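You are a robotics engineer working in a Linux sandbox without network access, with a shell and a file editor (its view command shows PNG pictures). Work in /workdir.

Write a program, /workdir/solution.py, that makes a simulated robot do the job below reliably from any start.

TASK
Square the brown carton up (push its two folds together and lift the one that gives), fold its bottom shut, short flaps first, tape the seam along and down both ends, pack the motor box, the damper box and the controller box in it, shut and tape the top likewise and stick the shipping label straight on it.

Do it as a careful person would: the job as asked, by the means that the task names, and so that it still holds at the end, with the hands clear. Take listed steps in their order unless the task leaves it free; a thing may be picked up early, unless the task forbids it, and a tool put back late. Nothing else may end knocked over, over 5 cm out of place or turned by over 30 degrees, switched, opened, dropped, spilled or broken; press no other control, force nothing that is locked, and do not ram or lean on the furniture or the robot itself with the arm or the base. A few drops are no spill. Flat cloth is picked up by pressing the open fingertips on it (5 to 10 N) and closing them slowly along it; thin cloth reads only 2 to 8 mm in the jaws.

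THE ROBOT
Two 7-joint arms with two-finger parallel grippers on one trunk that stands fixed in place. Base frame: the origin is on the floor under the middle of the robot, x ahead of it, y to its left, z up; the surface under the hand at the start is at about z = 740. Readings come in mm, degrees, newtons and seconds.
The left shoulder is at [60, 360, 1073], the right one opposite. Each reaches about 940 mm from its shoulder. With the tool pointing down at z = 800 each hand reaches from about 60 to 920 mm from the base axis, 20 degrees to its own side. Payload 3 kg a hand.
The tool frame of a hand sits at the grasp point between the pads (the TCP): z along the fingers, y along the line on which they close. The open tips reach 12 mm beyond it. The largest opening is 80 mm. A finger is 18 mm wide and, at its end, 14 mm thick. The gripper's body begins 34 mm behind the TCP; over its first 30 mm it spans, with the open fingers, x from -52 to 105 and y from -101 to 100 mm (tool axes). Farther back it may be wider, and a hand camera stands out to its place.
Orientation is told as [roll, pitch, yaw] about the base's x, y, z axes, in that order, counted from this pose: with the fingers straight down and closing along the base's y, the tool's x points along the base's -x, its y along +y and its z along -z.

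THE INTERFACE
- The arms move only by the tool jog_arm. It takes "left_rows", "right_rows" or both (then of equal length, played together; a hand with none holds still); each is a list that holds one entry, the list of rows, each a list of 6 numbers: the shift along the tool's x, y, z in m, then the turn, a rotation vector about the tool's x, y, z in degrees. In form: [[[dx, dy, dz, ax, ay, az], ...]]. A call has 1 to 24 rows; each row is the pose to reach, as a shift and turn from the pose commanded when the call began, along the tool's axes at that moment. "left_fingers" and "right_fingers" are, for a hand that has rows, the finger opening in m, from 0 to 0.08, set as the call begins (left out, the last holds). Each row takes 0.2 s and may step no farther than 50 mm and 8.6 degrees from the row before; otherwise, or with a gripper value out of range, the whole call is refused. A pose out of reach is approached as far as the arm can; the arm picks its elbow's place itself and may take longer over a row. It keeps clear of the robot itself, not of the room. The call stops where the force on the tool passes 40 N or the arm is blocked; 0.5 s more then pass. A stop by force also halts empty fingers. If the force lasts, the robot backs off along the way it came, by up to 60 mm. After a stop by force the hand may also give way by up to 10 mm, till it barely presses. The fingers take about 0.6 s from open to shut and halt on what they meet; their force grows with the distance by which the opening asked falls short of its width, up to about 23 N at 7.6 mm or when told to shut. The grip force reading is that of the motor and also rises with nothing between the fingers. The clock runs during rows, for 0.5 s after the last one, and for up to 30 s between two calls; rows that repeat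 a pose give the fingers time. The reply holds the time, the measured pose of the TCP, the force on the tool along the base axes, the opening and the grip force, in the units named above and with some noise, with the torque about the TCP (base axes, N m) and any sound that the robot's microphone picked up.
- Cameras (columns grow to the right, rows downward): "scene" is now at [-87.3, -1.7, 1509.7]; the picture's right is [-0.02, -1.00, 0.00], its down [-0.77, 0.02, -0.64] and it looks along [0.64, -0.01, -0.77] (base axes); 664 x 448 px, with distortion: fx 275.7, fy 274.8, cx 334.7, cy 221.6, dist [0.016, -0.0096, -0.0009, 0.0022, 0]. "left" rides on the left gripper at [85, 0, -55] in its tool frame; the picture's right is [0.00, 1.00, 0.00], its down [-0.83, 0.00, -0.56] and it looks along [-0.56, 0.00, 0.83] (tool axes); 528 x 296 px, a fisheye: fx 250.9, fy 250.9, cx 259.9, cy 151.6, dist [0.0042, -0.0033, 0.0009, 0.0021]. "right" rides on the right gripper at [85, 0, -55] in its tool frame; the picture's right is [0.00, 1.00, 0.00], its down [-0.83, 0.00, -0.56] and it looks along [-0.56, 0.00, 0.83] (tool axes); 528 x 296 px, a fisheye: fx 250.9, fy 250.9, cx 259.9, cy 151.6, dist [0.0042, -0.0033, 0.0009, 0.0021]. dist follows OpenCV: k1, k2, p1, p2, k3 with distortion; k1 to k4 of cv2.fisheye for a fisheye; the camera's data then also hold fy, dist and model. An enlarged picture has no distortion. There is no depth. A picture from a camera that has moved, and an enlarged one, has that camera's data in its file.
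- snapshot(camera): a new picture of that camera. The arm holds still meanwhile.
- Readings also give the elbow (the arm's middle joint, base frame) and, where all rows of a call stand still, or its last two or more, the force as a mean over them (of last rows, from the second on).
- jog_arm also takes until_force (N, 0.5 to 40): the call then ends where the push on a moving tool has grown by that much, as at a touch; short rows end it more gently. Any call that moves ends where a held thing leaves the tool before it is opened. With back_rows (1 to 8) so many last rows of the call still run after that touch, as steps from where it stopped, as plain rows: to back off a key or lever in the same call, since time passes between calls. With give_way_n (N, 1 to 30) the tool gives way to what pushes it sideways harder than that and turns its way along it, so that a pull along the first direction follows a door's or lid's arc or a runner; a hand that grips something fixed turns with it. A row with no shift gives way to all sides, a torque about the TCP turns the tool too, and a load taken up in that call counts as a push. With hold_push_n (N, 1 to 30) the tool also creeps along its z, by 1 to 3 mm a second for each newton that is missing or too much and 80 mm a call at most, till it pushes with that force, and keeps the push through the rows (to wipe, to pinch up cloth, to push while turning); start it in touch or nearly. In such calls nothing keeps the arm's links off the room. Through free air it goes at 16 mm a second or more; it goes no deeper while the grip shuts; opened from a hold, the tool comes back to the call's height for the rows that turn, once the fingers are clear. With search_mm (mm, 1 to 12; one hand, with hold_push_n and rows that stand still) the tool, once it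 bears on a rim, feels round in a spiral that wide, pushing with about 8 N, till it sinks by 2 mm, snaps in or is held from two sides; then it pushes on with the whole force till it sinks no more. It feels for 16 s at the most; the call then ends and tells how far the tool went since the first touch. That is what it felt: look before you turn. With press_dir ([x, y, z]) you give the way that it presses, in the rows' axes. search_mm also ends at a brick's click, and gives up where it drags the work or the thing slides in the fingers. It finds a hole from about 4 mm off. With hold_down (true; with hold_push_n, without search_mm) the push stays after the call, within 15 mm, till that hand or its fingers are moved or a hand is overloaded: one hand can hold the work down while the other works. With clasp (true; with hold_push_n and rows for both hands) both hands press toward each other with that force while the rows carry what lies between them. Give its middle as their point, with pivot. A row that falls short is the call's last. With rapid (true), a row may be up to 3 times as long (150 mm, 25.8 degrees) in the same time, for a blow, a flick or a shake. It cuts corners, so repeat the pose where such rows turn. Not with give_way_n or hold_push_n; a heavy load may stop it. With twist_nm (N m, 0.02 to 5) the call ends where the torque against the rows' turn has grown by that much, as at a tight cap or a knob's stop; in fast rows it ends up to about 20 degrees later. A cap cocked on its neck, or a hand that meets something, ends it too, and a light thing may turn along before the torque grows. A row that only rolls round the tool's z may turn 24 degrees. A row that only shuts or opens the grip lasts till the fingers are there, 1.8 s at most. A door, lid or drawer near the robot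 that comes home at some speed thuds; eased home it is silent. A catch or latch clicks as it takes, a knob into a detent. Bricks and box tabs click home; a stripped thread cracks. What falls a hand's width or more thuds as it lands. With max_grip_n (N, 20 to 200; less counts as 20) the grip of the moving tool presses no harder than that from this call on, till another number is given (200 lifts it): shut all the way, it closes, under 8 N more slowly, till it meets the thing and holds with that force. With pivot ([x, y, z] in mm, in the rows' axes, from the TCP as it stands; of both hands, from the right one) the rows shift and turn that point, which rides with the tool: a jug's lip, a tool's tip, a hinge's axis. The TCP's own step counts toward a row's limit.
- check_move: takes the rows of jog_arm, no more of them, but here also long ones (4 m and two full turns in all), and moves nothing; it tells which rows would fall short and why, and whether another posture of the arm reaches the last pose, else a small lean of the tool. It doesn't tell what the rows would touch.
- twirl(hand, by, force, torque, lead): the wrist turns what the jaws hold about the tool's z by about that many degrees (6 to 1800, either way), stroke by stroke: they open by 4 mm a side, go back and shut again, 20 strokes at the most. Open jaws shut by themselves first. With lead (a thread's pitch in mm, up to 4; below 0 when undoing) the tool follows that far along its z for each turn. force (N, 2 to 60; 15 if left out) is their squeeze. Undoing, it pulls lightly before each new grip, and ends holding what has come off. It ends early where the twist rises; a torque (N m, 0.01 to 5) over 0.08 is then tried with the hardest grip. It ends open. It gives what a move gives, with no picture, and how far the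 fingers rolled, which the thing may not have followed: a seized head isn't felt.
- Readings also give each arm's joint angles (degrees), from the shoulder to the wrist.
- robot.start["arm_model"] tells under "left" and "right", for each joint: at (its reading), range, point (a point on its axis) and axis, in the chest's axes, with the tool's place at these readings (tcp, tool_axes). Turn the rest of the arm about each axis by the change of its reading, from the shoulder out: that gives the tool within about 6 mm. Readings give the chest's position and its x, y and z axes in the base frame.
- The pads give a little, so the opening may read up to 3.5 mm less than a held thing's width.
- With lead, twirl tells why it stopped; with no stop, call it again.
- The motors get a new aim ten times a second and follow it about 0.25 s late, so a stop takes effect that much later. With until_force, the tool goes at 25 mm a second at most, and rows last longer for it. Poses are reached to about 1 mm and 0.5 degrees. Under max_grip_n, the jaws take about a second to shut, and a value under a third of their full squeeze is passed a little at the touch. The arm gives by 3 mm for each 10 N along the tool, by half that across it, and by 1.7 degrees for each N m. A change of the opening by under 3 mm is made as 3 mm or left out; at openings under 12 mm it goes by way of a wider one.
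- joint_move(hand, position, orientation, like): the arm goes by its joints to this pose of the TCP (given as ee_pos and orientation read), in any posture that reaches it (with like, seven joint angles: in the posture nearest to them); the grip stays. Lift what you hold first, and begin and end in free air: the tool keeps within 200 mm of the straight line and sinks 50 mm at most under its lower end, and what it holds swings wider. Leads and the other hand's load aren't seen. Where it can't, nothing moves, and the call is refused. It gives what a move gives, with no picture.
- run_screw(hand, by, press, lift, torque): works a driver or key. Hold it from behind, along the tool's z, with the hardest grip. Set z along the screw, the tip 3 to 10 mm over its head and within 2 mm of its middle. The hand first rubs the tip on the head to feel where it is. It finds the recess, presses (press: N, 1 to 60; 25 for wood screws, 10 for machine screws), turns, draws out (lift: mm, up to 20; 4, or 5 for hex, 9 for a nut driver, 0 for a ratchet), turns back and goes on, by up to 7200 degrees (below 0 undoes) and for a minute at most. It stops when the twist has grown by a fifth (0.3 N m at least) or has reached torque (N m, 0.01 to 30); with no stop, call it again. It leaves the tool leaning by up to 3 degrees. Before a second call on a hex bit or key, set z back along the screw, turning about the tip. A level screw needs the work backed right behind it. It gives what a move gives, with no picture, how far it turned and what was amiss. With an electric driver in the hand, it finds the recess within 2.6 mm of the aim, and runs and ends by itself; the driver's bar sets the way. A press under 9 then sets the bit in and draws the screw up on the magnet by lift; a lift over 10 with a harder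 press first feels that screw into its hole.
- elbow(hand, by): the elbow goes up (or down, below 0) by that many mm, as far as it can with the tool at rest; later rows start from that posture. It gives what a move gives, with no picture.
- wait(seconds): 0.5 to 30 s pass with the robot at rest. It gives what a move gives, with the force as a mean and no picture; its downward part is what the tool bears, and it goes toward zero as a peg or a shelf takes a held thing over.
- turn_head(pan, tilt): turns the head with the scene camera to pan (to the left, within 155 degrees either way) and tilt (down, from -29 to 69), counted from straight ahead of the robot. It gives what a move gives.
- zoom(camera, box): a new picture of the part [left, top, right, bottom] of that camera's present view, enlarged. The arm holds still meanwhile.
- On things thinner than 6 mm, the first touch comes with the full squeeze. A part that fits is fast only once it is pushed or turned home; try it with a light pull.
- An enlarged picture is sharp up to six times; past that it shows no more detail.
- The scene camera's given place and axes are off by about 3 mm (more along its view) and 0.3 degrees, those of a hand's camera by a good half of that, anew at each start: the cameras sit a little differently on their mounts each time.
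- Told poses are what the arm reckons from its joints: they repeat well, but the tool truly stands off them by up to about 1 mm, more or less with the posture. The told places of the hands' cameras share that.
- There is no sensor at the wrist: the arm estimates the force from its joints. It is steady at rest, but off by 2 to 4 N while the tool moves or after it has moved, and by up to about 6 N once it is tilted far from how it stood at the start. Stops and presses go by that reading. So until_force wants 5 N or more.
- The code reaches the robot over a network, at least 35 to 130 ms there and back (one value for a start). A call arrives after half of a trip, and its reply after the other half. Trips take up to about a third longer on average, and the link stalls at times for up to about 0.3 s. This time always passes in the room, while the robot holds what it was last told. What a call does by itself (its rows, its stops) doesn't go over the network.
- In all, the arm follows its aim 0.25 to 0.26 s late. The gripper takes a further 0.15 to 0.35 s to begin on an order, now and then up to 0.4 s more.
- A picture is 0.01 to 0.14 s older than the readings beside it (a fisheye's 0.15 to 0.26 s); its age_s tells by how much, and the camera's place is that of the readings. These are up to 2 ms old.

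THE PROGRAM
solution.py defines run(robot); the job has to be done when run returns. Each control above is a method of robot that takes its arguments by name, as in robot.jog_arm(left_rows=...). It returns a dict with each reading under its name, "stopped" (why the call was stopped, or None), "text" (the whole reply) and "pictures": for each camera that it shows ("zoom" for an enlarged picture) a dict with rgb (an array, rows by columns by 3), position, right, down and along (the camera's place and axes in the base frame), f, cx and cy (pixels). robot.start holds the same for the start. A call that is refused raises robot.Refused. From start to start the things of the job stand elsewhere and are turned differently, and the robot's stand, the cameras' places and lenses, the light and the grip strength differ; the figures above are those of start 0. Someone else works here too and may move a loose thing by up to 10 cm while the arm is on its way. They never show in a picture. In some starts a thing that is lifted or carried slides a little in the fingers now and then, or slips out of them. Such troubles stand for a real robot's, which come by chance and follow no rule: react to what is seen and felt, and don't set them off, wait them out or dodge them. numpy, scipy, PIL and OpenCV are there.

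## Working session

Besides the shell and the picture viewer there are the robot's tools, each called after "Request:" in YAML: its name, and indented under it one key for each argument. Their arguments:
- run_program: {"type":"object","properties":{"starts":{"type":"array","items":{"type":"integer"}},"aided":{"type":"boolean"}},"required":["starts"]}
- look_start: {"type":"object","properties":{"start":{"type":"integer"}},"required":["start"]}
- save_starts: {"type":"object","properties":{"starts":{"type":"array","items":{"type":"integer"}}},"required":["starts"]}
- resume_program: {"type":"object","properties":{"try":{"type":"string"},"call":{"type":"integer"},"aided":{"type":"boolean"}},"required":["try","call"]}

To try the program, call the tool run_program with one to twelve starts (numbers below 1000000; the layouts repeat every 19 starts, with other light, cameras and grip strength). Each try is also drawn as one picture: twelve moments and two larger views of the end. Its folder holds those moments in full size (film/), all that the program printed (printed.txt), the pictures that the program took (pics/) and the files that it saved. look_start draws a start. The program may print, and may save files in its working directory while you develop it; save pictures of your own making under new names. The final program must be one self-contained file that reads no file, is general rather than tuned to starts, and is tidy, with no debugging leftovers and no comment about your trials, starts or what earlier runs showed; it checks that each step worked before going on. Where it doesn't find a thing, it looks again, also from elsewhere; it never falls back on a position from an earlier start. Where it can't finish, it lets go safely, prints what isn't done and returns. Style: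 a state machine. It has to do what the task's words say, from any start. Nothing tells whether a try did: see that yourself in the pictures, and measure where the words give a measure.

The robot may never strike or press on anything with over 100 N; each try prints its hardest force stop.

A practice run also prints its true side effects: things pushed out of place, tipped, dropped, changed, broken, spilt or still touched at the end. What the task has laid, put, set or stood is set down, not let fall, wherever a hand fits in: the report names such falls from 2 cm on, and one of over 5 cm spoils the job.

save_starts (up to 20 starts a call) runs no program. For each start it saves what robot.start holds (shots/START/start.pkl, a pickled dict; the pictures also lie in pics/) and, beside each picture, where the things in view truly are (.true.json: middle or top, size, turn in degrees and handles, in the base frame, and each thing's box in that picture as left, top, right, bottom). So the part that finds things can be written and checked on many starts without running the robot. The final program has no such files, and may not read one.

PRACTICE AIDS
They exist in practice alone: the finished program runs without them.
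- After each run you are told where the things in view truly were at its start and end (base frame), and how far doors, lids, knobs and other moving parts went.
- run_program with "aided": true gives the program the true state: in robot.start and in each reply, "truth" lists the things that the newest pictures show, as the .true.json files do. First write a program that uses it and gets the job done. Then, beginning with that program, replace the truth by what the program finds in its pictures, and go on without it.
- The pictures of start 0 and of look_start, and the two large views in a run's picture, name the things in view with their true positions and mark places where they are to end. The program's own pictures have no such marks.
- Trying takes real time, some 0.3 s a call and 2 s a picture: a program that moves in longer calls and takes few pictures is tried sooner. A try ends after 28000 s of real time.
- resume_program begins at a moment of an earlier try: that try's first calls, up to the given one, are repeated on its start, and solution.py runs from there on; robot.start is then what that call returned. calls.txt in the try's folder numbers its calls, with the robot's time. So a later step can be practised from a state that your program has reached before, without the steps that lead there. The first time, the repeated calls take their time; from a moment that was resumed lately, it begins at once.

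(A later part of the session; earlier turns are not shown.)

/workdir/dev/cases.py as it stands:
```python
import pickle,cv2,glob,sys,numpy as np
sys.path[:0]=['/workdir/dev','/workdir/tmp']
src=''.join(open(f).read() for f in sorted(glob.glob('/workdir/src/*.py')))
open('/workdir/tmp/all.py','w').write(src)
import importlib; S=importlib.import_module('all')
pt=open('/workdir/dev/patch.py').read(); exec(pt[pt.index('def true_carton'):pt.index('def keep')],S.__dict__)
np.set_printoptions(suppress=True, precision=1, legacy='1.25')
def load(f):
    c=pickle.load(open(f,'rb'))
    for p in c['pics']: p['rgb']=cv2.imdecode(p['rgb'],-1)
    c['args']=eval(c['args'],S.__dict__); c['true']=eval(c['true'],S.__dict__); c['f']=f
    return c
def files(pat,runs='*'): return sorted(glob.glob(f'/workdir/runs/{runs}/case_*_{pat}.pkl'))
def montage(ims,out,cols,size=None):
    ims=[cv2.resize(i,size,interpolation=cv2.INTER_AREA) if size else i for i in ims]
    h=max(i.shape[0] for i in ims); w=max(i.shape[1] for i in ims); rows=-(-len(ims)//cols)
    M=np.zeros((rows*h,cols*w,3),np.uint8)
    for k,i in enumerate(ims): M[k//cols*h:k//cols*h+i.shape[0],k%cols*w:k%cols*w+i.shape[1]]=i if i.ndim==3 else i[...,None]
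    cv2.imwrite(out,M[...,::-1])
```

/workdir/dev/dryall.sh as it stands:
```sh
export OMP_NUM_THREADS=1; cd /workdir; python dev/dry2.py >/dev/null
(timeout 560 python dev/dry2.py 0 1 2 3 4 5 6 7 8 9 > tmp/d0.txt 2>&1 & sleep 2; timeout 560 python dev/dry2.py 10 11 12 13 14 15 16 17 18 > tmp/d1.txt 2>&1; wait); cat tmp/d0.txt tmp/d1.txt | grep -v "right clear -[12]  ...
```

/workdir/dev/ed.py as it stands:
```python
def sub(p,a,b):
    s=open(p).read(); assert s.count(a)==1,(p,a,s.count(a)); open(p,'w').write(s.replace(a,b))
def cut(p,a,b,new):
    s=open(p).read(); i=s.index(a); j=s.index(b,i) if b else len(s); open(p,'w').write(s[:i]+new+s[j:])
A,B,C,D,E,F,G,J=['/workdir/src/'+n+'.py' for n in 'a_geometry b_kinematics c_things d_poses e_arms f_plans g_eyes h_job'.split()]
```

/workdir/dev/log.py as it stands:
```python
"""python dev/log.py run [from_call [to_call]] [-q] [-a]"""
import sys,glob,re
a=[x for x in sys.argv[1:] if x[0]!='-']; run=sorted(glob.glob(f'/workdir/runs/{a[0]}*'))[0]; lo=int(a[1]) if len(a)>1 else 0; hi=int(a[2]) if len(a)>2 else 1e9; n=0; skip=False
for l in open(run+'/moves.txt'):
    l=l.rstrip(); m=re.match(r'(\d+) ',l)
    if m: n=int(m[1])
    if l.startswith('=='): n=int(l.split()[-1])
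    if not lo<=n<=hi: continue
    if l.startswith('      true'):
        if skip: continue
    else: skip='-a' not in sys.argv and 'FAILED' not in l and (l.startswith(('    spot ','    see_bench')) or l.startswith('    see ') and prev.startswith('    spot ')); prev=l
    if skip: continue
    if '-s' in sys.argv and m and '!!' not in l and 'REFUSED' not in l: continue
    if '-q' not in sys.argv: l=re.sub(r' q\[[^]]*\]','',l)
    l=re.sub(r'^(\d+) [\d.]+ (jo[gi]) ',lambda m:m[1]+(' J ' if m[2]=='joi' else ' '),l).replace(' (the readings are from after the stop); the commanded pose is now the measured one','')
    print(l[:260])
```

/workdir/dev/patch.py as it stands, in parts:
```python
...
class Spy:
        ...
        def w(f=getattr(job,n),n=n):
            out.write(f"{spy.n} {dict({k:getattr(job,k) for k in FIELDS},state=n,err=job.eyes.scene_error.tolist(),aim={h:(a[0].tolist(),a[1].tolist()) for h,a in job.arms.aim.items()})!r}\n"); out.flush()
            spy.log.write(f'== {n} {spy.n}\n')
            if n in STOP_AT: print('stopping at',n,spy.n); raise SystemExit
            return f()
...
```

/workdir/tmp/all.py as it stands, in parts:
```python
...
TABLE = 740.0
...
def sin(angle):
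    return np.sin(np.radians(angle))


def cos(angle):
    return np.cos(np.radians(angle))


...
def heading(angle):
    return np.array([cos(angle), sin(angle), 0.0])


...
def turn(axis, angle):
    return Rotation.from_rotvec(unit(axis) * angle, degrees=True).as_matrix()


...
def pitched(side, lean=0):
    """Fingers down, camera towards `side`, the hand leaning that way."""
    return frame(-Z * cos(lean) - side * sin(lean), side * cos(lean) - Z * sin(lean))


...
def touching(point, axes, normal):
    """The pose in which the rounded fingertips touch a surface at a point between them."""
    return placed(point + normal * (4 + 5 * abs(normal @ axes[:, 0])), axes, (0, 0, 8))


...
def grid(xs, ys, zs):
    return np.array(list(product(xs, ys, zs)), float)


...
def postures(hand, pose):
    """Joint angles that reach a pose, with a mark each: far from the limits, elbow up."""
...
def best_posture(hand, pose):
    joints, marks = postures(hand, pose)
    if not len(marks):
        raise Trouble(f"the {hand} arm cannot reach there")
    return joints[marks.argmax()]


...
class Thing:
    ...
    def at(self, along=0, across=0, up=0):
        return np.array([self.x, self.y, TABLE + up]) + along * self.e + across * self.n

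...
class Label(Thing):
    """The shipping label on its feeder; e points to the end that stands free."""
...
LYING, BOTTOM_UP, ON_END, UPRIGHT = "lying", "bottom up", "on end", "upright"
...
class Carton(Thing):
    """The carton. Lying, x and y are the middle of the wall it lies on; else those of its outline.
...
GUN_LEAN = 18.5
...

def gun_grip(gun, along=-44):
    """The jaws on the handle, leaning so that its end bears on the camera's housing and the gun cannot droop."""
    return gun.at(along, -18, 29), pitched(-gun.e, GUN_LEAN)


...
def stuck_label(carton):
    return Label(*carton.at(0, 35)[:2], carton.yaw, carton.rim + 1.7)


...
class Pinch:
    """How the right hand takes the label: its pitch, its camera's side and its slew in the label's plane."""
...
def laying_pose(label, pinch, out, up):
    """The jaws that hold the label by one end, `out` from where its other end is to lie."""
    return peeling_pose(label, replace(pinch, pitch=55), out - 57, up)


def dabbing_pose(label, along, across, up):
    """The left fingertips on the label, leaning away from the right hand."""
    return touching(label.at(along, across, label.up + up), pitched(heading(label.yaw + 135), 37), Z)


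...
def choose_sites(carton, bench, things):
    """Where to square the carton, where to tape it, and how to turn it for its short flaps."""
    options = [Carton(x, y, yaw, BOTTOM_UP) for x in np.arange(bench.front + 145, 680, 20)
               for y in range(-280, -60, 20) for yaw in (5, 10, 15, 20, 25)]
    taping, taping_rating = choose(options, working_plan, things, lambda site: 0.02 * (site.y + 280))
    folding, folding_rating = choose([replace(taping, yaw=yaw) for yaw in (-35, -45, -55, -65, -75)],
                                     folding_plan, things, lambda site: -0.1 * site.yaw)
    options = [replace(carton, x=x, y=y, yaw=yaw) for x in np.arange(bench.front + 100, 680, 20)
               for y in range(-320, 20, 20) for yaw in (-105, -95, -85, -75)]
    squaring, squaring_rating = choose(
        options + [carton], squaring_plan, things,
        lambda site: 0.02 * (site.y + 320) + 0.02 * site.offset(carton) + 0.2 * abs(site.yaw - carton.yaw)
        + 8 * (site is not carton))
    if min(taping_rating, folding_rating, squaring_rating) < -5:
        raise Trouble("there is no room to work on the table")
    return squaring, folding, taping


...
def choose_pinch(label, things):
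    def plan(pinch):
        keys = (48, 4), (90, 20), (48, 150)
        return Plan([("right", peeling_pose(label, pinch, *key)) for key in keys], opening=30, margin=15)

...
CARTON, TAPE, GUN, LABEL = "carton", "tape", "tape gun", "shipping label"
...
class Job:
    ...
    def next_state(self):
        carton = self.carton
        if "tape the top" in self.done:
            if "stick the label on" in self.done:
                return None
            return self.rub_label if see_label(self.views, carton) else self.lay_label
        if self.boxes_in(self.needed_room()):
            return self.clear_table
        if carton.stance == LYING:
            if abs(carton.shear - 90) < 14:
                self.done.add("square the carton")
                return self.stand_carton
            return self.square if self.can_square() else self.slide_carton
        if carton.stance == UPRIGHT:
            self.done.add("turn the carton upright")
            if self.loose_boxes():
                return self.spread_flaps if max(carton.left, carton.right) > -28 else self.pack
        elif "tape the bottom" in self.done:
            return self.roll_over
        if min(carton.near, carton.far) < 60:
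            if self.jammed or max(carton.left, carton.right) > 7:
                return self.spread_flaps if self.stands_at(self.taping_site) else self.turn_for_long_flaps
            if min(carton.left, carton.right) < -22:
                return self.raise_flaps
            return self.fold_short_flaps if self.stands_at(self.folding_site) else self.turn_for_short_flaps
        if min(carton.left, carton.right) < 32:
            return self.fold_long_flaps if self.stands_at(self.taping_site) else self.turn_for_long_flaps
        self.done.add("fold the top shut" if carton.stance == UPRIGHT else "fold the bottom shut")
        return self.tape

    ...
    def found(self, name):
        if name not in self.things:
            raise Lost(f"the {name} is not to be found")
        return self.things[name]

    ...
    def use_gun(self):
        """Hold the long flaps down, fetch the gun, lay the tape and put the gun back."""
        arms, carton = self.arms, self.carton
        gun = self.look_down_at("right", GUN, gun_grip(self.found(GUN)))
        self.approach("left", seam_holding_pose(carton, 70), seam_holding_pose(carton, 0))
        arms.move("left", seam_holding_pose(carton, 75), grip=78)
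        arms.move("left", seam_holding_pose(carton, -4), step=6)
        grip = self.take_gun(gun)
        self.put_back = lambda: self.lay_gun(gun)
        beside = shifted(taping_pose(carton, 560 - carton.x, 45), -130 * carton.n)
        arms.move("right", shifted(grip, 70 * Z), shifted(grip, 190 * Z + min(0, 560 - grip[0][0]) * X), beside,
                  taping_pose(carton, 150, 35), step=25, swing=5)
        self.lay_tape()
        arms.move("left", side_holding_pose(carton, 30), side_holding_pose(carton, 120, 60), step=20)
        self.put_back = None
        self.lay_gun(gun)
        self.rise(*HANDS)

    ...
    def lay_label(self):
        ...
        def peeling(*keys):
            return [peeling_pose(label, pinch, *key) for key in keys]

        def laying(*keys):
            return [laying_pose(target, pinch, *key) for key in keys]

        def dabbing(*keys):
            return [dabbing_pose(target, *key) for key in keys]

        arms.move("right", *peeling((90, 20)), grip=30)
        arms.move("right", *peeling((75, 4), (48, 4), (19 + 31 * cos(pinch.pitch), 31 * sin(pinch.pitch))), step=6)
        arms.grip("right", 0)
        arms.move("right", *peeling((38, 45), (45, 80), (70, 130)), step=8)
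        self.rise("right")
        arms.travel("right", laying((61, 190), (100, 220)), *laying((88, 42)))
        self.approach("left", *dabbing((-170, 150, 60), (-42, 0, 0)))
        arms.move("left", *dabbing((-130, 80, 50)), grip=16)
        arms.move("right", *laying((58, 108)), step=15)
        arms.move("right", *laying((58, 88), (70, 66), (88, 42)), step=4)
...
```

```bash
cd /workdir && python dev/log.py 084_start74 -q | grep "| r" | sed 's/ F\[[^]]*\]//' | cut -c1-130 | sed -n '1,16p;30,46p'; python dev/log.py 083_start75 -q | grep "| r" | grep "tape:" | sed 's/ F\[[^]]*\]//' | cut -c1-110 | head -12
```

```text
2 J look_round:1371 overviews:1359 | r [430,-500,1120] w80 q[-6,-30,-13,140,-7,69,-60]
4 J look_down_at:1414 approach:1306 | r [460,-643,1012] w80 q[-29,-6,-6,134,0,51,-39]
5 look_down_at:1415 | r [460,-643,919] w80 q[-28,4,-7,139,1,37,-39]
7  | r [454,-651,814] w46 q[-30,19,-5,139,5,22,-46]
8  | r [454,-650,770] w46 q[-32,26,-4,137,6,17,-47]
10  | r [460,-650,769] w46 q[-31,26,-4,136,6,17,-47]
11  | r [459,-650,769] w22 q[-31,26,-4,137,6,17,-46]
13  | r [459,-649,958] w22 q[-29,0,-7,137,0,44,-42]
16  | r [560,-420,1100] w22 q[-26,28,-3,97,58,129,43]
18  | r [455,-650,960] w22 q[-28,-1,-8,137,-1,44,-42]
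19  | r [454,-650,788] w22 q[-32,23,-4,138,6,18,-47]
21  | r [454,-651,770] w22 q[-32,26,-3,138,6,16,-47]
22  | r [455,-651,769] w50 q[-32,26,-3,137,6,17,-47]
23  | r [454,-650,819] w50 q[-31,18,-5,139,4,23,-46]
24 rise:1322 | r [454,-650,1012] w50 q[-30,-6,-7,135,-1,51,-42]
25 J look_down_at:1414 approach:1306 | r [460,-650,1014] w50 q[-55,-10,17,141,21,39,-60]
46 J look_down_at:1414 approach:1306 | r [456,-653,1014] w50 q[-49,-10,10,143,26,37,-65]
47 look_down_at:1415 | r [457,-653,919] w80 q[-46,2,10,145,35,22,-74]
49  | r [458,-656,814] w46 q[-54,20,20,141,49,8,-90]
50  | r [458,-656,770] w46 q[-57,29,24,138,53,2,-96]
52  | r [462,-655,769] w46 q[-56,29,23,138,52,2,-95]
53  | r [462,-655,770] w22 q[-56,29,23,138,52,2,-95]
55  | r [462,-655,958] w22 q[-48,-3,11,144,29,28,-68]
58  | r [560,-420,1100] w22 q[-40,20,17,100,44,113,45]
60  | r [458,-656,961] w22 q[-43,-4,5,145,29,28,-68]
61  | r [458,-656,789] w22 q[-52,25,19,139,56,6,-98]
63  | r [458,-655,770] w22 q[-54,29,22,137,59,3,-101]
64  | r [457,-655,770] w50 q[-53,28,21,138,58,3,-100]
65  | r [458,-655,820] w50 q[-48,19,15,141,52,10,-91]
66 rise:1322 | r [458,-655,1015] w50 q[-44,-10,6,143,25,36,-64]
67 J look_down_at:1414 approach:1306 | r [458,-656,1014] w50 q[-60,-10,21,141,24,39,-63]
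68 look_down_at:1415 | r [458,-656,915] w80 q[-58,3,21,145,27,23,-67]
70  | r [459,-657,810] w46 q[-60,22,23,143,27,7,-71]
157 J tape:1693 approach:1306 | r [482,-497,1072] w60 q[-17,-18,-1,138,0,60,-43]
158 tape:1693 look_down_at:1415 | r [482,-497,919] w80 q[-16,-3,-2,148,0,35,-43]
163 tape:1693 take_gun:1729 | r [479,-498,814] w46 q[-16,14,-2,148,1,18,-44]
164 tape:1693 take_gun:1730 | r [480,-499,769] w46 q[-17,22,-1,146,2,12,-45]
165 tape:1693 take_gun:1731 | r [484,-497,769] w46 q[-17,22,-1,146,2,12,-44]
166 tape:1693 take_gun:1732 | r [484,-497,769] w22 q[-17,22,-1,146,2,12,-44]
168 tape:1693 use_gun:1718 | r [587,-296,1082] w22 q[-11,28,4,86,36,118,21]
169 tape:1693 use_gun:1718 | r [651,-44,1132] w22 q[-1,34,14,85,76,100,61]
171 tape:1693 lay_tape:1748 | r [639,-50,1050] w22 q[-1,39,13,90,73,98,52]
173 tape:1693 lay_tape:1749 | r [622,-59,1093] w22 q[-3,32,14,95,74,100,52] !! heard: rip, rip
175 tape:1693 lay_tape:1754 | r [608,-66,1112] w22 q[-4,28,14,98,75,100,54]
177 tape:1693 lay_tape:1755 | r [608,-65,1111] w22 q[-4,28,14,98,75,100,54] !! heard: rip
```

```bash
cd /workdir && python - <<'E'
import sys; sys.path.insert(0,'dev')
from ed import *
sub(D,'''def gun_grip(gun, along=-44):''','''def gun_grip(gun, along=-44, lean=GUN_LEAN):''')
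sub(D,"pitched(-gun.e, GUN_LEAN)","pitched(-gun.e, lean)")
sub(J,"gun_grip(self.found(GUN)))","gun_grip(self.found(GUN), lean=0))")
sub(F,"for yaw in (5, 10, 15, 20, 25)]","for yaw in range(10, 36, 5)]")
E
python - <<'E'
import sys,glob,re; sys.path.insert(0,'/workdir/dev')
import cases; from all import *
for f in sorted(glob.glob('/workdir/runs/08[0-3]*/moves.txt')):
    txt=open(f).read()
    for sec in [s for s in txt.split('\n== ') if s.startswith('lay_label ')]:
        n=sec.split()[1]
        d=eval([l for l in open(f.replace('moves','states')) if l.split()[0]==n][-1].split(' ',1)[1])
        m=re.search(r'true L\((\S+) (\S+) (\S+)',sec); s=re.search(r'see shipping label L\((\S+) (\S+) (\S+)',sec)
        if not m or not s: continue
        T=Label(*map(float,m.groups())); Sn=Label(*map(float,s.groups()))
        rows=re.findall(r'lay_label:\d+ \| r (\[.*?\]) F(\[.*?\]) w(\d+) q\S+(.*)',sec)[:4]
        pin=choose_pinch(d['things'][LABEL],[d['bench'],d['carton'],d['things'][GUN]])
        loc=lambda v:(np.array(v)@np.array([T.e,T.n,Z]).T).round().astype(int).tolist()
        print(f[-19:-10],pin.pitch,pin.side,pin.slew,'err',loc(Sn.at()-T.at())[:2],*[f'{loc(np.array(eval(r[0]))-T.at(up=75))} F{loc(eval(r[1]))} {"STOP" if "stopp" in r[3] else ""}' for r in rows[1:3]])
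E
```

```text
2_start42 45 1 0 err [-2, 1] [41, 1, 23] F[5, 4, 0]  [39, 1, 22] F[0, 3, -2] 
2_start47 45 1 0 err [0, 3] [43, 2, 23] F[8, 0, 2]  [41, 3, 22] F[2, 1, 4] 
2_start52 45 1 0 err [-1, 1] [41, 1, 23] F[7, 2, 3]  [40, 1, 22] F[0, 3, 0] 
2_start54 45 1 0 err [3, 2] [47, 2, 22] F[4, 2, 2]  [43, 3, 27] F[-3, 1, 10] 
3_start57 45 1 0 err [1, 1] [44, 0, 23] F[8, 2, 3]  [41, 2, 26] F[2, 3, 7] 
3_start58 45 1 0 err [-4, 0] [36, 1, 22] F[0, -1, -1]  [37, 0, 22] F[-1, -2, -1] 
3_start64 45 1 0 err [0, 1] [43, 0, 22] F[5, 0, 4]  [40, 0, 25] F[-1, 1, 7] 
3_start67 45 1 0 err [2, 0] [45, 1, 23] F[6, 4, 0]  [43, 1, 23] F[-4, 3, 1] 
3_start70 45 1 0 err [-2, 3] [39, 4, 23] F[-2, 1, 1]  [40, 3, 23] F[-1, 2, 2] 
3_start72 45 1 0 err [0, -1] [43, -2, 22] F[5, 3, 1]  [40, 0, 25] F[1, 3, 6] 
3_start72 45 1 0 err [0, 1] [41, 0, 22] F[-1, 3, 1]  [41, 0, 22] F[0, 2, 1] 
3_start75 45 1 0 err [-1, 2] [43, 2, 23] F[6, 1, 4]  [41, 2, 26] F[2, 1, 6] STOP
3_start75 45 1 0 err [0, 2] [40, 3, 22] F[2, 1, 3]  [41, 2, 21] F[5, 3, 3] 
```

```bash
cd /workdir && python - <<'E'
import sys; sys.path.insert(0,'dev')
from ed import *
sub(J,'''*peeling((90, 20)), grip=30)''','''*peeling((90, 20)), grip=36)''')
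sub(J,"*peeling((75, 4), (48, 4), (19","*peeling((75, 3), (40, 3), (19")
sub(F,"keys = (48, 4), (90, 20), (48, 150)","keys = (40, 3), (90, 20), (48, 150)")
sub(F,"for key in keys], opening=30, margin=15)","for key in keys], opening=36, margin=15)")
E
python dev/log.py 083_start64 -q | sed -n '/== lay_label/,$p' | grep "| l\|==" | cut -c1-220 | head -12; cat runs/083_start58/printed.txt | cut -c1-150; python dev/log.py 083_start58 0 62 -q | cut -c1-150 | tail -58
```

```text
== lay_label 438
453 J lay_label:1865 approach:1306 | l [281,17,1021] F[0,-1,1] w60 q[57,-29,2,163,-55,26,85]
454 lay_label:1866 | l [347,-30,910] F[0,0,1] w16 q[19,3,33,146,-94,20,119]
459 lay_label:1869 | l [347,-30,910] F[1,2,0] w16 q[19,3,33,146,-94,20,119] !! left hand out of reach, approached as far as the arm can: row 1 (row 1: joint 7 at its end (1 is at the shoulder); short by 15.0 mm and 0.0 d
460 let_go:2008 let_go:1340 | l [347,-30,910] F[0,2,0] w36 q[19,3,33,146,-94,20,119]
461 let_go:2008 rise:1322 | l [347,-30,1021] F[-1,1,0] w36 q[28,-17,26,152,-48,17,77]
464 J let_go:2008 let_go:1340 | l [390,600,1120] F[2,-2,-2] w36 q[-19,-28,-15,138,-7,69,-60]
== survey 465
468 J survey:1518 view:1355 | l [517,73,1119] F[0,-1,-1] w36 q[37,-6,-6,120,6,61,-52]
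== rub_label 470
472 J rub_label:1882 approach:1306 | l [468,-52,1021] F[-2,1,0] w36 q[-41,47,95,132,-94,53,81]
473 rub_label:1883 | l [468,-52,884] F[1,0,1] w0 q[-28,53,74,132,-114,50,96]
clear_table: stopped in row 5 (right hand): the force on the tool changed by as much as was asked; the commanded pose now lies on the row's line, as f
slide_carton: stopped in row 3 (right hand): the force on the tool passed its limit at 40 N (the readings are from after the stop); the commanded pose
   reach 290 pack:1817 put_in:1835 right hand out of reach, approached as far as the arm can: row 1
   reach 314 pack:1817 put_in:1835 right hand out of reach, approached as far as the arm can: row 1
   reach 338 pack:1817 put_in:1835 right hand out of reach, approached as far as the arm can: row 1
All done.
calls 516 real 839
      true C(431.0 -106.0 -86.0 lying 2.0 0 0 0 0 False)
== clear_table 10
11 J clear_table:1529 approach:1306 | r [482,64,1012] F[2,-1,-1] w80 q[0,17,49,112,-16,58,-129]
12 clear_table:1529 look_down_at:1415 | r [481,63,930] F[0,1,-1] w80 q[3,25,44,115,-24,49,-124]
    see motor box B(466.4 62.5 3.0 56 56 50 0) 0.3s
      true B(466.0 61.0 3.0 56 56 50 0)
14 clear_table:1529 take_box:1429 | r [465,63,820] F[0,0,0] w80 q[10,36,36,118,-34,37,-115]
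15 clear_table:1529 take_box:1431 | r [466,63,780] F[-1,-1,0] w80 q[13,40,32,116,-37,34,-112]
16 clear_table:1529 take_box:1435 | r [467,63,780] F[-2,-1,0] w56 q[13,40,32,116,-37,34,-112]
      held motor bo [-1, 0, 15] yaw -87.0 tilt 0 c [466.0, 63.0, 765.0] z [740.0, 790.0]
18 clear_table:1529 carry:1486 | r [379,248,792] F[0,1,-2] w56 q[35,52,33,91,-36,47,-98]
      held motor bo [0, 0, 15] yaw -90.0 tilt 0 c [379.0, 248.0, 777.0] z [752.0, 802.0]
20 clear_table:1529 carry:1487 | r [379,248,780] F[0,1,-2] w56 q[35,54,32,91,-36,46,-98]
      held motor bo [0, 0, 15] yaw -90.0 tilt 0 c [379.0, 248.0, 765.0] z [740.0, 790.0]
22 clear_table:1529 release_box:1440 | r [379,248,780] F[0,1,-1] w69 q[35,54,32,91,-36,46,-98]
23 clear_table:1529 release_box:1441 | r [379,247,800] F[0,0,-2] w69 q[34,51,33,92,-36,48,-98]
24 clear_table:1529 rise:1322 | r [379,248,1012] F[0,0,-2] w69 q[29,34,43,88,-24,67,-104]
== clear_table 24
25 J clear_table:1529 approach:1306 | r [436,174,1011] F[0,0,1] w69 q[54,21,1,98,0,60,-160]
26 clear_table:1529 look_down_at:1415 | r [436,174,915] F[2,0,0] w80 q[53,28,2,103,-1,49,-159]
    see damper box B(432.2 174.2 38.2 70 45 35 0) 0.2s
      true B(433.0 173.0 38.0 70 45 35 0)
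28 clear_table:1529 take_box:1429 | r [432,174,806] F[1,0,-1] w67 q[53,39,2,103,-2,38,-162]
29 clear_table:1529 take_box:1431 | r [436,174,773] F[0,1,-3] w67 q[52,43,3,102,-2,34,-162] !! stopped in row 5 (right hand): the force on the tool ch
30 let_go:2008 let_go:1340 | r [436,174,773] F[1,0,-3] w80 q[52,43,3,102,-2,34,-162]
31 let_go:2008 rise:1322 | r [436,174,1013] F[0,1,-2] w80 q[50,21,6,99,-2,59,-162]
32 J let_go:2008 let_go:1340 | r [430,-500,1120] F[1,0,-1] w80 q[-6,-30,-13,140,-7,69,-60]
== survey 32
    spot_carton  C(432.2 -102.6 -86.2 lying 2 0 0 0 0 False) 1.1s
      true C(431.0 -106.0 -86.0 lying 2.0 0 0 0 0 False)
34 J survey:1518 view:1355 | r [450,-325,1073] F[1,0,-2] w80 q[11,-28,-8,146,4,61,-94]
35 J survey:1518 view:1355 | l [411,-32,1072] F[0,1,3] w80 q[48,-7,0,128,5,52,-36]
    see_carton  C(431.9 -103.7 -86.1 lying 2 0 0 0 0 False) 1.0s
      true C(431.0 -106.0 -86.0 lying 2.0 0 0 0 0 False)
== clear_table 37
38 J clear_table:1529 nudge:1502 | l [389,600,1120] F[1,1,2] w80 q[-19,-28,-15,138,-7,69,-60]
39 J clear_table:1529 approach:1306 | r [472,198,1012] F[2,0,0] w80 q[53,29,1,87,-1,65,-161]
40 clear_table:1529 look_down_at:1415 | r [472,198,918] F[2,-1,-2] w80 q[52,35,2,92,-2,54,-160]
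    see damper box B(433.0 174.4 37.2 70 45 35 0) 0.3s
      true B(433.0 173.0 38.0 70 45 35 0)
42 clear_table:1529 nudge:1505 | r [473,202,829] F[0,2,0] w20 q[52,44,2,91,-1,46,-160]
43 clear_table:1529 nudge:1506 | r [473,202,769] F[0,1,0] w20 q[52,50,2,89,-2,41,-160]
44 clear_table:1529 nudge:1507 | r [444,183,769] F[2,0,-1] w20 q[54,45,1,98,-1,37,-160]
45 clear_table:1529 nudge:1509 | r [448,185,809] F[1,2,-2] w20 q[53,41,2,98,-2,40,-159]
46 clear_table:1529 rise:1322 | r [449,185,1012] F[0,-1,-2] w20 q[52,24,3,94,-1,62,-160]
47 J clear_table:1531 view:1355 | r [450,-326,1073] F[0,1,-1] w20 q[11,-28,-9,146,4,62,-94]
48 J clear_table:1531 view:1355 | l [411,-34,1072] F[1,1,1] w80 q[44,-7,3,128,6,52,-36]
    see_carton  C(431.9 -104.1 -86.2 lying 2 0 0 0 0 False) 0.9s
      true C(431.0 -106.0 -86.0 lying 2.0 0 0 0 0 False)
== slide_carton 50
51 J slide_carton:1549 approach:1306 | l [402,-30,1012] F[0,0,2] w80 q[-44,12,95,128,-15,53,-176]
52 J slide_carton:1549 approach:1306 | r [469,-287,1012] F[0,-2,-2] w20 q[18,-19,-8,148,-3,51,-21]
53 slide_carton:1550 | l [402,-31,773] F[0,1,3] w0 q[3,38,40,128,-52,31,-152] | r [469,-287,777] F[1,1,-1] w0 q[16,18,-4,151,8,11,-29]
56 slide_carton:1551 | l [402,-31,760] F[-2,2,12] w0 q[5,40,39,127,-54,30,-151] | r [469,-287,765] F[-4,0,10] w0 q[15,21,-4,150,8,9,-30]
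59 slide_carton:1553 | l [406,-32,761] F[-1,1,4] w0 q[4,40,39,127,-53,30,-152] | r [476,-287,765] F[-1,-1,5] w10 q[15,21,-4,149,8,9,-30] !! stopped in
60 let_go:2008 let_go:1340 | l [406,-32,761] F[2,2,3] w20 q[4,40,39,127,-53,30,-152]
61 let_go:2008 rise:1322 | l [406,-32,1011] F[0,0,0] w20 q[-43,10,93,128,-12,52,-179]
62 let_go:2008 let_go:1340 | r [476,-287,764] F[0,1,-2] w20 q[15,21,-4,149,8,9,-30]
```

```bash
cd /workdir && python - <<'E'
import sys,glob,re; sys.path.insert(0,'/workdir/dev')
import cases; from all import *
import ik
for site in(Carton(500,-80,25,UPRIGHT),Carton(500,-80,35,UPRIGHT),Carton(506,-140,30,UPRIGHT),Carton(533,-220,25,UPRIGHT),Carton(567,-120,30,UPRIGHT),Carton(590,-280,20,UPRIGHT),Carton(630,-280,10,UPRIGHT)):
    t=stuck_label(site); print(site.x,site.y,site.yaw)
    fin=dabbing_pose(t,-42,0,0); like=best_posture('left',fin); print('   fin',like.round(),postures('left',fin)[1].max().round())
    for key in((-170,150,170),(-130,80,170),(-130,80,50),(-80,150,170)):
        p=dabbing_pose(t,*key); J_,M=postures('left',p); i=np.linalg.norm(J_-like,axis=1).argmin(); print('  ',key,p[0].round(),'near',J_[i].round(),M[i].round(),'best',J_[M.argmax()].round(),M.max().round())
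    for key in((61,190),(88,42),(135,45)):
        p=laying_pose(t,Pinch(45,1,0),*key); print('   R',key,best_posture('right',p).round(),postures('right',p)[1].max().round())
E
```

```text
500 -80 25
   fin [ -15.   42.   64.  131. -112.   45.  110.] 3.0
   (-170, 150, 170) [ 263.   17. 1029.] near [-66.  46. 134. 161. -79.  60. 100.] -2.0 best [ 86. -34. -23. 162. -67.  41.  94.] 11.0
   (-130, 80, 170) [ 329.  -29. 1029.] near [ -36.   74.  111.  149. -101.   90.   96.] -6.0 best [ 92. -21. -34. 150. -69.  35.  92.] 23.0
   (-130, 80, 50) [329. -29. 909.] near [ -34.   39.   91.  150. -105.   55.  114.] -3.0 best [-26. -55. 104. 148.  92.  17. -16.] -1.0
   (-80, 150, 170) [ 345.   56. 1029.] near [-57.  78. 116. 160. -99.  85.  88.] -15.0 best [ 75. -32. -29. 161. -72.  31.  84.] 12.0
   R (61, 190) [ 79.  33. -57.  92.  24. 106.  82.] 26.0
   R (88, 42) [ 69.  46. -45.  92.  30.  93.  80.] 28.0
   R (135, 45) [ 58.  50. -35.  77.  26.  97.  84.] 26.0
500 -80 35
   fin [ 97.  32. -51. 131. -62.   2. 108.] 2.0
   (-170, 150, 170) [ 250.  -25. 1029.] near [ 99. -25. -26. 153. -62.  51. 106.] 12.0 best [ 72. -23.  -1. 154. -53.  42. 100.] 18.0
   (-130, 80, 170) [ 323.  -60. 1029.] near [ 98. -14. -34. 144. -63.  42. 100.] 18.0 best [ 34. -14.  28. 146. -47.  31.  90.] 25.0
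   (-130, 80, 50) [323. -60. 909.] near [117.   7. -58. 144. -73.  23. 118.] -2.0 best [-37. -24.  98. 148. -45.   9. 100.] 9.0
   (-80, 150, 170) [ 324.   26. 1029.] near [ 88. -30. -31. 157. -69.  44.  98.] 16.0 best [ 88. -30. -31. 157. -69.  44.  98.] 16.0
   R (61, 190) [ 76.  28. -49.  93.  15. 103.  78.] 33.0
   R (88, 42) [ 71.  44. -44.  93.  24.  91.  74.] 35.0
   R (135, 45) [ 60.  49. -34.  78.  21.  96.  78.] 33.0
506 -140 30
   fin [ 84.  32. -36. 122. -64.   7. 104.] 9.0
   (-170, 150, 170) [ 262.  -64. 1029.] near [ 89. -17. -18. 148. -60.  42. 100.] 18.0 best [ 57. -17.  12. 150. -50.  35.  94.] 23.0
   (-130, 80, 170) [ 331. -104. 1029.] near [ 96.  -6. -32. 138. -59.  36.  94.] 23.0 best [  6. -11.  56. 140. -43.  27.  84.] 30.0
   (-130, 80, 50) [ 331. -104.  909.] near [ 89.  11. -29. 137. -73.  22. 114.] 3.0 best [-52. -22. 112. 140. -51.   9. 100.] 10.0
   (-80, 150, 170) [ 340.  -19. 1029.] near [ 77. -19. -20. 151. -64.  33.  92.] 23.0 best [ 88. -20. -31. 150. -67.  37.  94.] 23.0
   R (61, 190) [ 75.  24. -52. 100.  13. 100.  78.] 34.0
   R (88, 42) [ 67.  40. -43. 100.  22.  87.  74.] 36.0
   R (135, 45) [ 62.  47. -42.  86.  24.  93.  74.] 34.0
533 -220 25
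   fin [ 64.  37. -13. 106. -63.  15.  94.] 22.0
   (-170, 150, 170) [ 296. -123. 1029.] near [ 79.  -6. -12. 138. -57.  33.  92.] 26.0 best [ 13. -10.  53. 140. -44.  27.  84.] 30.0
   (-130, 80, 170) [ 362. -169. 1029.] near [ 75.   5. -13. 126. -51.  30.  84.] 34.0 best [ 75.   5. -13. 126. -51.  30.  84.] 34.0
   (-130, 80, 50) [ 362. -169.  909.] near [ 77.  19. -17. 125. -68.  20. 104.] 13.0 best [ 96.  22. -37. 127. -57.  14.  98.] 17.0
   (-80, 150, 170) [ 378.  -84. 1029.] near [ 71.  -5. -16. 139. -58.  26.  84.] 34.0 best [ 71.  -5. -16. 139. -58.  26.  84.] 34.0
   R (61, 190) [ 70.  24. -55. 102.  11.  99.  74.] 38.0
   R (88, 42) [ 54.  36. -37. 102.  16.  84.  74.] 38.0
   R (135, 45) [ 50.  43. -36.  89.  18.  90.  74.] 37.0
567 -120 30
   fin [ 67.  32. -25. 116. -70.   7. 102.] 13.0
   (-170, 150, 170) [ 323.  -44. 1029.] near [ 79. -16. -19. 148. -62.  35.  94.] 24.0 best [ 67. -15.  -7. 149. -58.  32.  92.] 25.0
   (-130, 80, 170) [ 392.  -84. 1029.] near [ 58.  -4.  -3. 137. -56.  28.  86.] 32.0 best [ 23.  -4.  32. 137. -53.  26.  84.] 33.0
   (-130, 80, 50) [392. -84. 909.] near [ 66.  12. -14. 134. -79.  19. 112.] 6.0 best [-70. -21. 121. 137. -62.   7. 102.] 9.0
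   (-80, 150, 170) [ 401.    1. 1029.] near [ 73. -15. -26. 148. -65.  27.  86.] 25.0 best [ 85. -17. -37. 147. -69.  30.  88.] 25.0
   R (61, 190) [ 65.  37. -49.  82.  19. 107.  74.] 35.0
   R (88, 42) [ 58.  50. -40.  81.  23.  95.  74.] 35.0
   R (135, 45) [ 42.  55. -21.  62.  14. 101.  82.] 32.0
590 -280 20
   fin [ 41.  48.  14.  87. -70.  25.  82.] 35.0
   (-170, 150, 170) [ 363. -162. 1029.] near [ 33.   4.  29. 128. -56.  27.  82.] 36.0 best [ 33.   4.  29. 128. -56.  27.  82.] 36.0
   (-130, 80, 170) [ 424. -214. 1029.] near [ 42.  16.  18. 113. -54.  30.  76.] 39.0 best [ 32.  17.  28. 113. -58.  32.  78.] 40.0
   (-130, 80, 50) [ 424. -214.  909.] near [ 42.  29.  17. 111. -76.  26.  96.] 22.0 best [ 60.  27.  -3. 112. -66.  19.  92.] 26.0
   (-80, 150, 170) [ 447. -131. 1029.] near [ 35.   7.  16. 126. -54.  21.  72.] 30.0 best [-11.  16.  65. 124. -69.  31.  80.] 37.0
   R (61, 190) [ 46.  27. -39.  92.   8. 101.  74.] 39.0
   R (88, 42) [ 38.  40. -30.  92.  12.  88.  74.] 39.0
   R (135, 45) [ 35.  49. -30.  76.  15.  95.  74.] 38.0
630 -280 10
   fin [ 23.  57.  34.  82. -81.  27.  68.] 34.0
   (-170, 150, 170) [ 427. -125. 1029.] near [ 18.   5.  32. 131. -52.  14.  62.] 23.0 best [-28.  27.  83. 128. -80.  33.  76.] 39.0
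   (-130, 80, 170) [ 478. -187. 1029.] near [  6.  24.  49. 113. -66.  27.  66.] 36.0 best [ -6.  33.  65. 112. -77.  36.  70.] 41.0
   (-130, 80, 50) [ 478. -187.  909.] near [ 32.  31.  19. 110. -80.  15.  84.] 25.0 best [  -1.   48.   60.  110. -100.   39.   84.] 28.0
   (-80, 150, 170) [ 515. -109. 1029.] near [ -2.  16.  47. 122. -58.  17.  56.] 26.0 best [-25.  35.  76. 119. -81.  34.  66.] 38.0
   R (61, 190) [ 41.  38. -42.  76.  19. 109.  78.] 32.0
   R (88, 42) [ 35.  51. -35.  75.  22.  97.  78.] 32.0
   R (135, 45) [ 13.  58.  -3.  53.   3. 104.  90.] 27.0
```

```bash
cd /workdir && cat > tmp/dab.py <<'E'
import sys,glob,re; sys.path.insert(0,'/workdir/dev')
import cases; from all import *
from scipy.spatial import cKDTree
r=lambda a,b,s=6:np.linspace(a,b,int(abs(b-a)/s)+2)
def dense(op):
    P=[grid(r(-20,20),r(-101,101),(-34,)),grid(r(-30,30),r(-99,99),r(-60,-100)),grid(r(-25,25),r(-100,100),(-47,)),grid(r(-52,0),r(-13,13),r(-45,-85)),grid(r(0,75),r(-14,14),r(-58,-80)),grid(r(80,108),r(-14,14),r(-47,-78))]
    P.append(np.array([(52*cos(a),52*sin(a),z) for a in range(0,360,8) for z in r(-110,-260)]))
    for s in(1,-1): P+= [grid(r(-9,9),s*r(op/2,op/2+14),r(12,-20)),grid(r(-10,10),s*r(op/2,op/2+24),r(-20,-34))]
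    return np.vstack(P)
L,R=dense(16),dense(30)
t0=stuck_label(Carton(0,0,0,UPRIGHT))
trees={pn:cKDTree(np.vstack([p[0]+R@p[1].T for p in(laying_pose(t0,pn,88,42),laying_pose(t0,pn,112,38))])) for pn in(Pinch(45,1,0),Pinch(45,-1,0),Pinch(45,-1,30))}
def dab(label,az,lean,tw,ac): return touching(label.at(-42,ac,label.up),pitched(heading(label.yaw+az),lean)@turn(Z,tw),Z)
sites=[Carton(500,-80,35,UPRIGHT),Carton(506,-140,30,UPRIGHT),Carton(567,-120,30,UPRIGHT),Carton(590,-280,20,UPRIGHT),Carton(630,-280,10,UPRIGHT)]
res=[]
for az,lean,tw,ac in [(135,37,0,0)]+list(product((90,105,120,135,150,165,180),(20,25,30,37,45,55),(-30,-15,0,15,30,150,180,210),(0,22))):
    p=dab(t0,az,lean,tw,ac); pts=p[0]+L@p[1].T
    g=[round(T.query(pts[::2],distance_upper_bound=60)[0].min().clip(0,60)) for T in trees.values()]
    body=pts[L[:,2]<-25]; on=body[(abs(body[:,0])<118)&(abs(body[:,1])<82)]; low=round(on[:,2].min()-TABLE-t0.up)
    if g[0]<10 or low<8: continue
    m=[round(max(postures('left',dab(stuck_label(s),az,lean,tw,ac))[1],default=-99)) for s in sites]
    res.append((min(m),az,lean,tw,ac,g,low,m))
print(res[0]); res.sort(reverse=True)
for x in res[:25]: print(x)
E
OMP_NUM_THREADS=1 timeout 550 python tmp/dab.py
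```

```text
(2, 135, 37, 0, 0, [21, 21, 13], 29, [2, 9, 13, 35, 34])
(44, 180, 45, 150, 22, [29, 29, 5], 8, [44, 45, 45, 45, 45])
(44, 180, 37, 150, 22, [19, 19, 2], 18, [44, 45, 45, 45, 45])
(44, 165, 45, 150, 22, [29, 29, 2], 8, [44, 45, 44, 45, 44])
(44, 165, 37, 210, 0, [14, 14, 5], 10, [44, 45, 45, 45, 45])
(44, 165, 37, 150, 22, [24, 24, 0], 18, [44, 45, 45, 45, 45])
(44, 165, 30, 210, 0, [12, 12, 0], 18, [44, 45, 45, 45, 45])
(44, 165, 30, 150, 22, [19, 19, 1], 26, [44, 45, 45, 45, 45])
(44, 165, 25, 150, 22, [12, 12, 1], 31, [44, 45, 45, 45, 45])
(43, 150, 30, 210, 0, [11, 11, 1], 19, [44, 44, 44, 45, 43])
(42, 180, 37, 150, 0, [11, 11, 1], 10, [45, 45, 45, 42, 42])
(42, 150, 37, 210, 0, [19, 19, 1], 12, [44, 45, 44, 45, 42])
(40, 150, 45, 150, 22, [18, 18, 1], 8, [40, 43, 43, 43, 40])
(40, 150, 25, 30, 22, [14, 14, 1], 24, [40, 44, 43, 45, 44])
(39, 165, 25, 30, 22, [15, 15, 3], 23, [39, 42, 45, 45, 45])
(39, 135, 25, 210, 22, [13, 8, 0], 24, [39, 42, 41, 43, 40])
(39, 135, 25, 30, 22, [13, 6, 0], 24, [39, 42, 41, 43, 40])
(38, 150, 37, 150, 22, [10, 10, 1], 18, [44, 43, 42, 45, 38])
(36, 180, 25, 30, 0, [13, 13, 1], 17, [36, 40, 43, 41, 39])
(36, 165, 30, 30, 0, [15, 15, 0], 18, [36, 41, 43, 45, 45])
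(36, 150, 30, 30, 0, [11, 11, 1], 19, [36, 40, 44, 45, 43])
(35, 180, 25, 30, 22, [15, 15, 6], 17, [35, 39, 43, 45, 45])
(35, 135, 30, 210, 22, [13, 13, 1], 19, [37, 39, 35, 43, 37])
(34, 165, 30, 30, 22, [24, 24, 8], 18, [34, 39, 41, 45, 45])
(34, 150, 30, 30, 22, [23, 25, 3], 19, [34, 39, 42, 45, 43])
(34, 135, 37, 210, 0, [10, 10, 1], 12, [43, 41, 41, 39, 34])
```

```bash
cd /workdir && sed -i 's/product((90,105,120,135,150,165,180),(20,25,30,37,45,55),(-30,-15,0,15,30,150,180,210),(0,22))/product((120,135,150,165,180),(22,26,30,34),(0,10,20,30),(0,12,24))/; s/if g\[0\]<10 or low<8/if g[0]<14 or low<8/; s/res\[:25\]/res[:22]+[0]+[x for x in res if x[3]==0][:6]+[0]+[x for x in res if x[5][2]>=9][:8]/' tmp/dab.py; OMP_NUM_THREADS=1 timeout 550 python tmp/dab.py; python - <<'E'
import sys; sys.path.insert(0,'/workdir/dev')
import cases; from all import *
L=eval(open('/workdir/tmp/layouts.txt').read())
for n in range(19):
    D=L[n]; print(n,round(D['things'][LABEL].yaw),list(choose_pinch(D['things'][LABEL],[D['bench'],D['things'][GUN]]).__dict__.values()),end='; ')
E
```

```text
(2, 135, 37, 0, 0, [21, 21, 13], 29, [2, 9, 13, 35, 34])
(39, 165, 26, 30, 12, [15, 15, 1], 22, [39, 42, 45, 45, 45])
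(38, 150, 26, 30, 24, [18, 18, 1], 23, [38, 42, 43, 45, 44])
(38, 135, 26, 30, 24, [17, 7, 1], 23, [39, 42, 38, 42, 39])
(37, 165, 26, 30, 24, [18, 18, 5], 22, [37, 42, 44, 45, 45])
(36, 165, 30, 30, 12, [23, 23, 2], 18, [36, 39, 42, 45, 45])
(36, 165, 30, 30, 0, [15, 15, 0], 18, [36, 41, 43, 45, 45])
(36, 150, 30, 30, 12, [20, 20, 1], 19, [36, 41, 42, 45, 43])
(35, 180, 26, 30, 12, [17, 17, 3], 16, [35, 38, 42, 45, 44])
(35, 180, 26, 30, 0, [14, 14, 2], 16, [35, 40, 43, 41, 40])
(34, 180, 26, 30, 24, [17, 17, 9], 16, [34, 38, 42, 45, 45])
(34, 165, 30, 30, 24, [24, 24, 10], 18, [34, 39, 41, 45, 45])
(34, 165, 26, 20, 12, [16, 16, 4], 24, [34, 37, 40, 45, 45])
(34, 165, 26, 20, 0, [14, 14, 3], 24, [34, 38, 41, 45, 45])
(34, 150, 30, 30, 24, [22, 26, 4], 19, [34, 38, 42, 44, 43])
(34, 135, 26, 20, 24, [17, 16, 1], 27, [34, 39, 39, 42, 39])
(33, 165, 26, 20, 24, [17, 17, 11], 24, [33, 36, 39, 45, 45])
(33, 150, 26, 20, 24, [17, 17, 8], 26, [33, 37, 40, 45, 44])
(33, 135, 30, 30, 24, [20, 12, 1], 19, [33, 38, 34, 42, 37])
(32, 150, 34, 30, 0, [17, 17, 1], 15, [32, 37, 41, 45, 42])
(31, 180, 30, 30, 12, [22, 22, 8], 11, [31, 35, 40, 45, 44])
(31, 180, 30, 30, 0, [20, 20, 4], 11, [31, 35, 41, 41, 41])
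(31, 165, 34, 30, 12, [28, 28, 8], 13, [31, 35, 39, 45, 45])
0
(24, 150, 26, 0, 12, [15, 15, 8], 35, [24, 28, 31, 45, 44])
(23, 150, 26, 0, 24, [17, 17, 4], 35, [23, 27, 30, 43, 44])
(23, 135, 26, 0, 24, [15, 15, 2], 35, [23, 28, 32, 42, 39])
(21, 165, 26, 0, 0, [14, 14, 11], 35, [21, 25, 32, 41, 45])
(20, 165, 26, 0, 12, [16, 16, 7], 35, [20, 25, 30, 41, 45])
(20, 150, 30, 0, 0, [17, 17, 11], 32, [20, 25, 26, 42, 43])
0
(34, 180, 26, 30, 24, [17, 17, 9], 16, [34, 38, 42, 45, 45])
(34, 165, 30, 30, 24, [24, 24, 10], 18, [34, 39, 41, 45, 45])
(33, 165, 26, 20, 24, [17, 17, 11], 24, [33, 36, 39, 45, 45])
(29, 180, 30, 30, 24, [22, 22, 14], 11, [29, 33, 39, 45, 45])
(29, 165, 34, 30, 24, [28, 28, 16], 13, [29, 34, 37, 45, 45])
(29, 150, 34, 30, 24, [24, 30, 9], 15, [29, 34, 37, 44, 42])
(28, 165, 30, 20, 12, [21, 21, 12], 20, [28, 33, 36, 45, 45])
(28, 150, 30, 20, 24, [22, 22, 13], 23, [28, 33, 36, 45, 43])
0 218 [45, 1, 0]; 1 196 [45, 1, 0]; 2 175 [45, 1, 0]; 3 190 [45, 1, 0]; 4 185 [45, 1, 0]; 5 165 [45, 1, 0]; 6 175 [52, 1, 0]; 7 185 [45, 1, 0]; 8 150 [45, -1, 30]; 9 174 [45, 1, 0]; 10 182 [45, 1, 0]; 11 186 [45, 1, 0]; 12 215 [45, -1, 30]; 13 180 [45, 1, 0]; 14 205 [45, 1, 0]; 15 185 [45, 1, 0]; 16 170 [45, 1, 0]; 17 180 [45, 1, 0]; 18 216 [45, 1, 0]; 
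```

```bash
cd /workdir && python - <<'E'
import sys; sys.path.insert(0,'dev')
from ed import *
sub(D,"pitched(heading(label.yaw + 135), 37)","pitched(heading(label.yaw + 150), 30)")
E
for f in $(grep -l "left the tool" runs/0[6-8]*/moves.txt); do echo $f; grep -B3 -A1 "left the tool" $f | sed 's/ q\[[^]]*\]//; s/!! stopped in/!!/' | cut -c1-150; done; (bash dev/dryall.sh &) 
```

```text
runs/074_start5/moves.txt
157 300.3 jog tape:1418 | r [565,-679,814] F[1,0,0] w50
158 301.8 jog tape:1419 | r [565,-679,769] F[1,-1,1] w50
159 303.4 jog tape:1420 | r [566,-679,769] F[0,-2,0] w22
160 306.6 jog tape:1423 | r [576,-649,982] F[0,-1,1] w0 !! heard: thud / stopped in row 11 (right hand): the held thing left the tool; the commanded p
161 307.8 jog let_go:1068 lay_gun:1448 | r [576,-649,1041] F[0,1,0] w0
runs/081_start39/moves.txt
267 512.0 jog pack:1685 take_box:1341 | r [384,262,782] F[-1,-1,1] w80
268 513.6 jog pack:1685 take_box:1342 | r [384,262,782] F[-1,-1,1] w56
      held motor bo [0, 0, 20] yaw -45.0 tilt 0 c [391.0, 254.0, 765.0] z [740.0, 790.0]
270 517.9 jog pack:1691 | r [457,-8,984] F[-2,0,1] w0 !! heard: thud / stopped in row 18 (right hand): the held thing left the tool; the commanded pos
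271 519.4 jog let_go:1858 let_go:1260 | r [457,-8,984] F[-2,-1,1] w20
runs/081_start41/moves.txt
155 310.9 jog tape:1620 | l [596,-153,1051] F[1,-3,0] w60
156 312.0 jog tape:1622 lay_gun:1641 | r [388,-337,1218] F[-2,1,-3] w22
      held red tape [-43, 17, 4] yaw 25.0 tilt 94 c [419.0, -324.0, 1186.0] z [1019.0, 1353.0] h [50, 0, -3]
158 317.5 jog tape:1622 lay_gun:1642 | r [667,-645,905] F[1,0,1] w0 !! heard: thud / stopped in row 24 (right hand): the held thing left the tool; the
159 318.9 jog let_go:1858 let_go:1260 | l [596,-153,1051] F[2,-3,1] w80
runs/082_start40/moves.txt
15 46.2 jog clear_table:1476 take_box:1381 | r [381,-12,780] F[1,0,1] w80
16 47.8 jog clear_table:1476 take_box:1382 | r [381,-12,780] F[0,-1,1] w56
      held motor bo [3, 0, 15] yaw -86.0 tilt 0 c [381.0, -15.0, 765.0] z [740.0, 790.0]
18 49.4 jog clear_table:1476 carry:1433 | r [404,-17,851] F[-2,1,0] w2 !! row 5 (right hand): the held thing left the tool; the commanded pose is now 
19 50.8 jog let_go:1930 let_go:1293 | r [404,-17,851] F[-2,2,0] w22
--
32 76.7 jog clear_table:1476 take_box:1381 | r [373,-14,780] F[0,-1,1] w80
33 78.7 jog clear_table:1476 take_box:1382 | r [373,-14,780] F[0,-1,1] w56
      held motor bo [3, 0, 15] yaw -84.0 tilt 0 c [376.0, -13.0, 765.0] z [740.0, 790.0]
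35 80.3 jog clear_table:1476 carry:1433 | r [392,-16,850] F[0,-1,-2] w2 !! row 5 (right hand): the held thing left the tool; the commanded pose is now
36 81.7 jog let_go:1930 let_go:1293 | r [391,-16,850] F[0,-1,-2] w22
runs/083_start57/moves.txt
15 49.1 jog clear_table:1529 take_box:1431 | r [428,62,780] F[-1,0,2] w80
16 50.7 jog clear_table:1529 take_box:1435 | r [428,62,780] F[1,0,2] w56
      held motor bo [-1, 0, 15] yaw 165.0 tilt 0 c [428.0, 63.0, 765.0] z [740.0, 790.0]
18 52.0 jog clear_table:1529 carry:1486 | r [435,51,850] F[-2,1,1] w29 !! row 4 (right hand): the held thing left the tool; the commanded pose is now 
19 53.6 jog let_go:2008 let_go:1340 | r [435,51,850] F[-1,1,0] w49
runs/083_start67/moves.txt
75 154.8 jog clear_table:1529 take_box:1431 | l [474,-6,780] F[0,0,0] w80
76 156.3 jog clear_table:1529 take_box:1435 | l [474,-6,780] F[0,1,0] w56
      held motor bo [-1, 1, 16] yaw -21.0 tilt 0 c [475.0, -5.0, 765.0] z [740.0, 790.0]
78 157.5 jog clear_table:1529 carry:1486 | l [470,-3,850] F[1,0,-2] w32 !! row 4 (left hand): the held thing left the tool; the commanded pose is now 
79 159.3 jog let_go:2008 let_go:1340 | l [470,-3,850] F[1,0,-2] w52
runs/083_start70/moves.txt
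312 591.0 jog pack:1817 take_box:1431 | r [612,48,763] F[1,0,1] w74
313 593.0 jog pack:1817 take_box:1435 | r [612,48,764] F[1,-1,3] w50
      held controll [-2, 0, 8] yaw 180.0 tilt 0 c [613.0, 48.0, 755.0] z [740.0, 770.0]
315 594.5 jog pack:1817 put_in:1833 | r [612,49,881] F[0,0,0] w0 !! row 5 (right hand): the held thing left the tool; the commanded pose is now the me
316 595.9 jog let_go:2008 let_go:1340 | r [612,48,881] F[1,0,0] w20
runs/083_start74/moves.txt
226 434.3 jog let_go:2008 lay_gun:1772 | r [663,-240,1153] F[2,2,-3] w22
      held red tape [-42, 17, 8] yaw 108.0 tilt 101 c [677.0, -227.0, 1111.0] z [954.0, 1267.0] h [50, 0, -10]
228 439.8 jog let_go:2008 lay_gun:1773 | r [470,-655,960] F[-2,1,-2] w22
229 441.7 jog let_go:2008 lay_gun:1773 | r [471,-655,865] F[-3,1,1] w0 !! row 4 (right hand): the held thing left the tool; the commanded pose is now 
230 443.3 jog let_go:2008 let_go:1340 | l [466,-302,942] F[2,-1,2] w79
```

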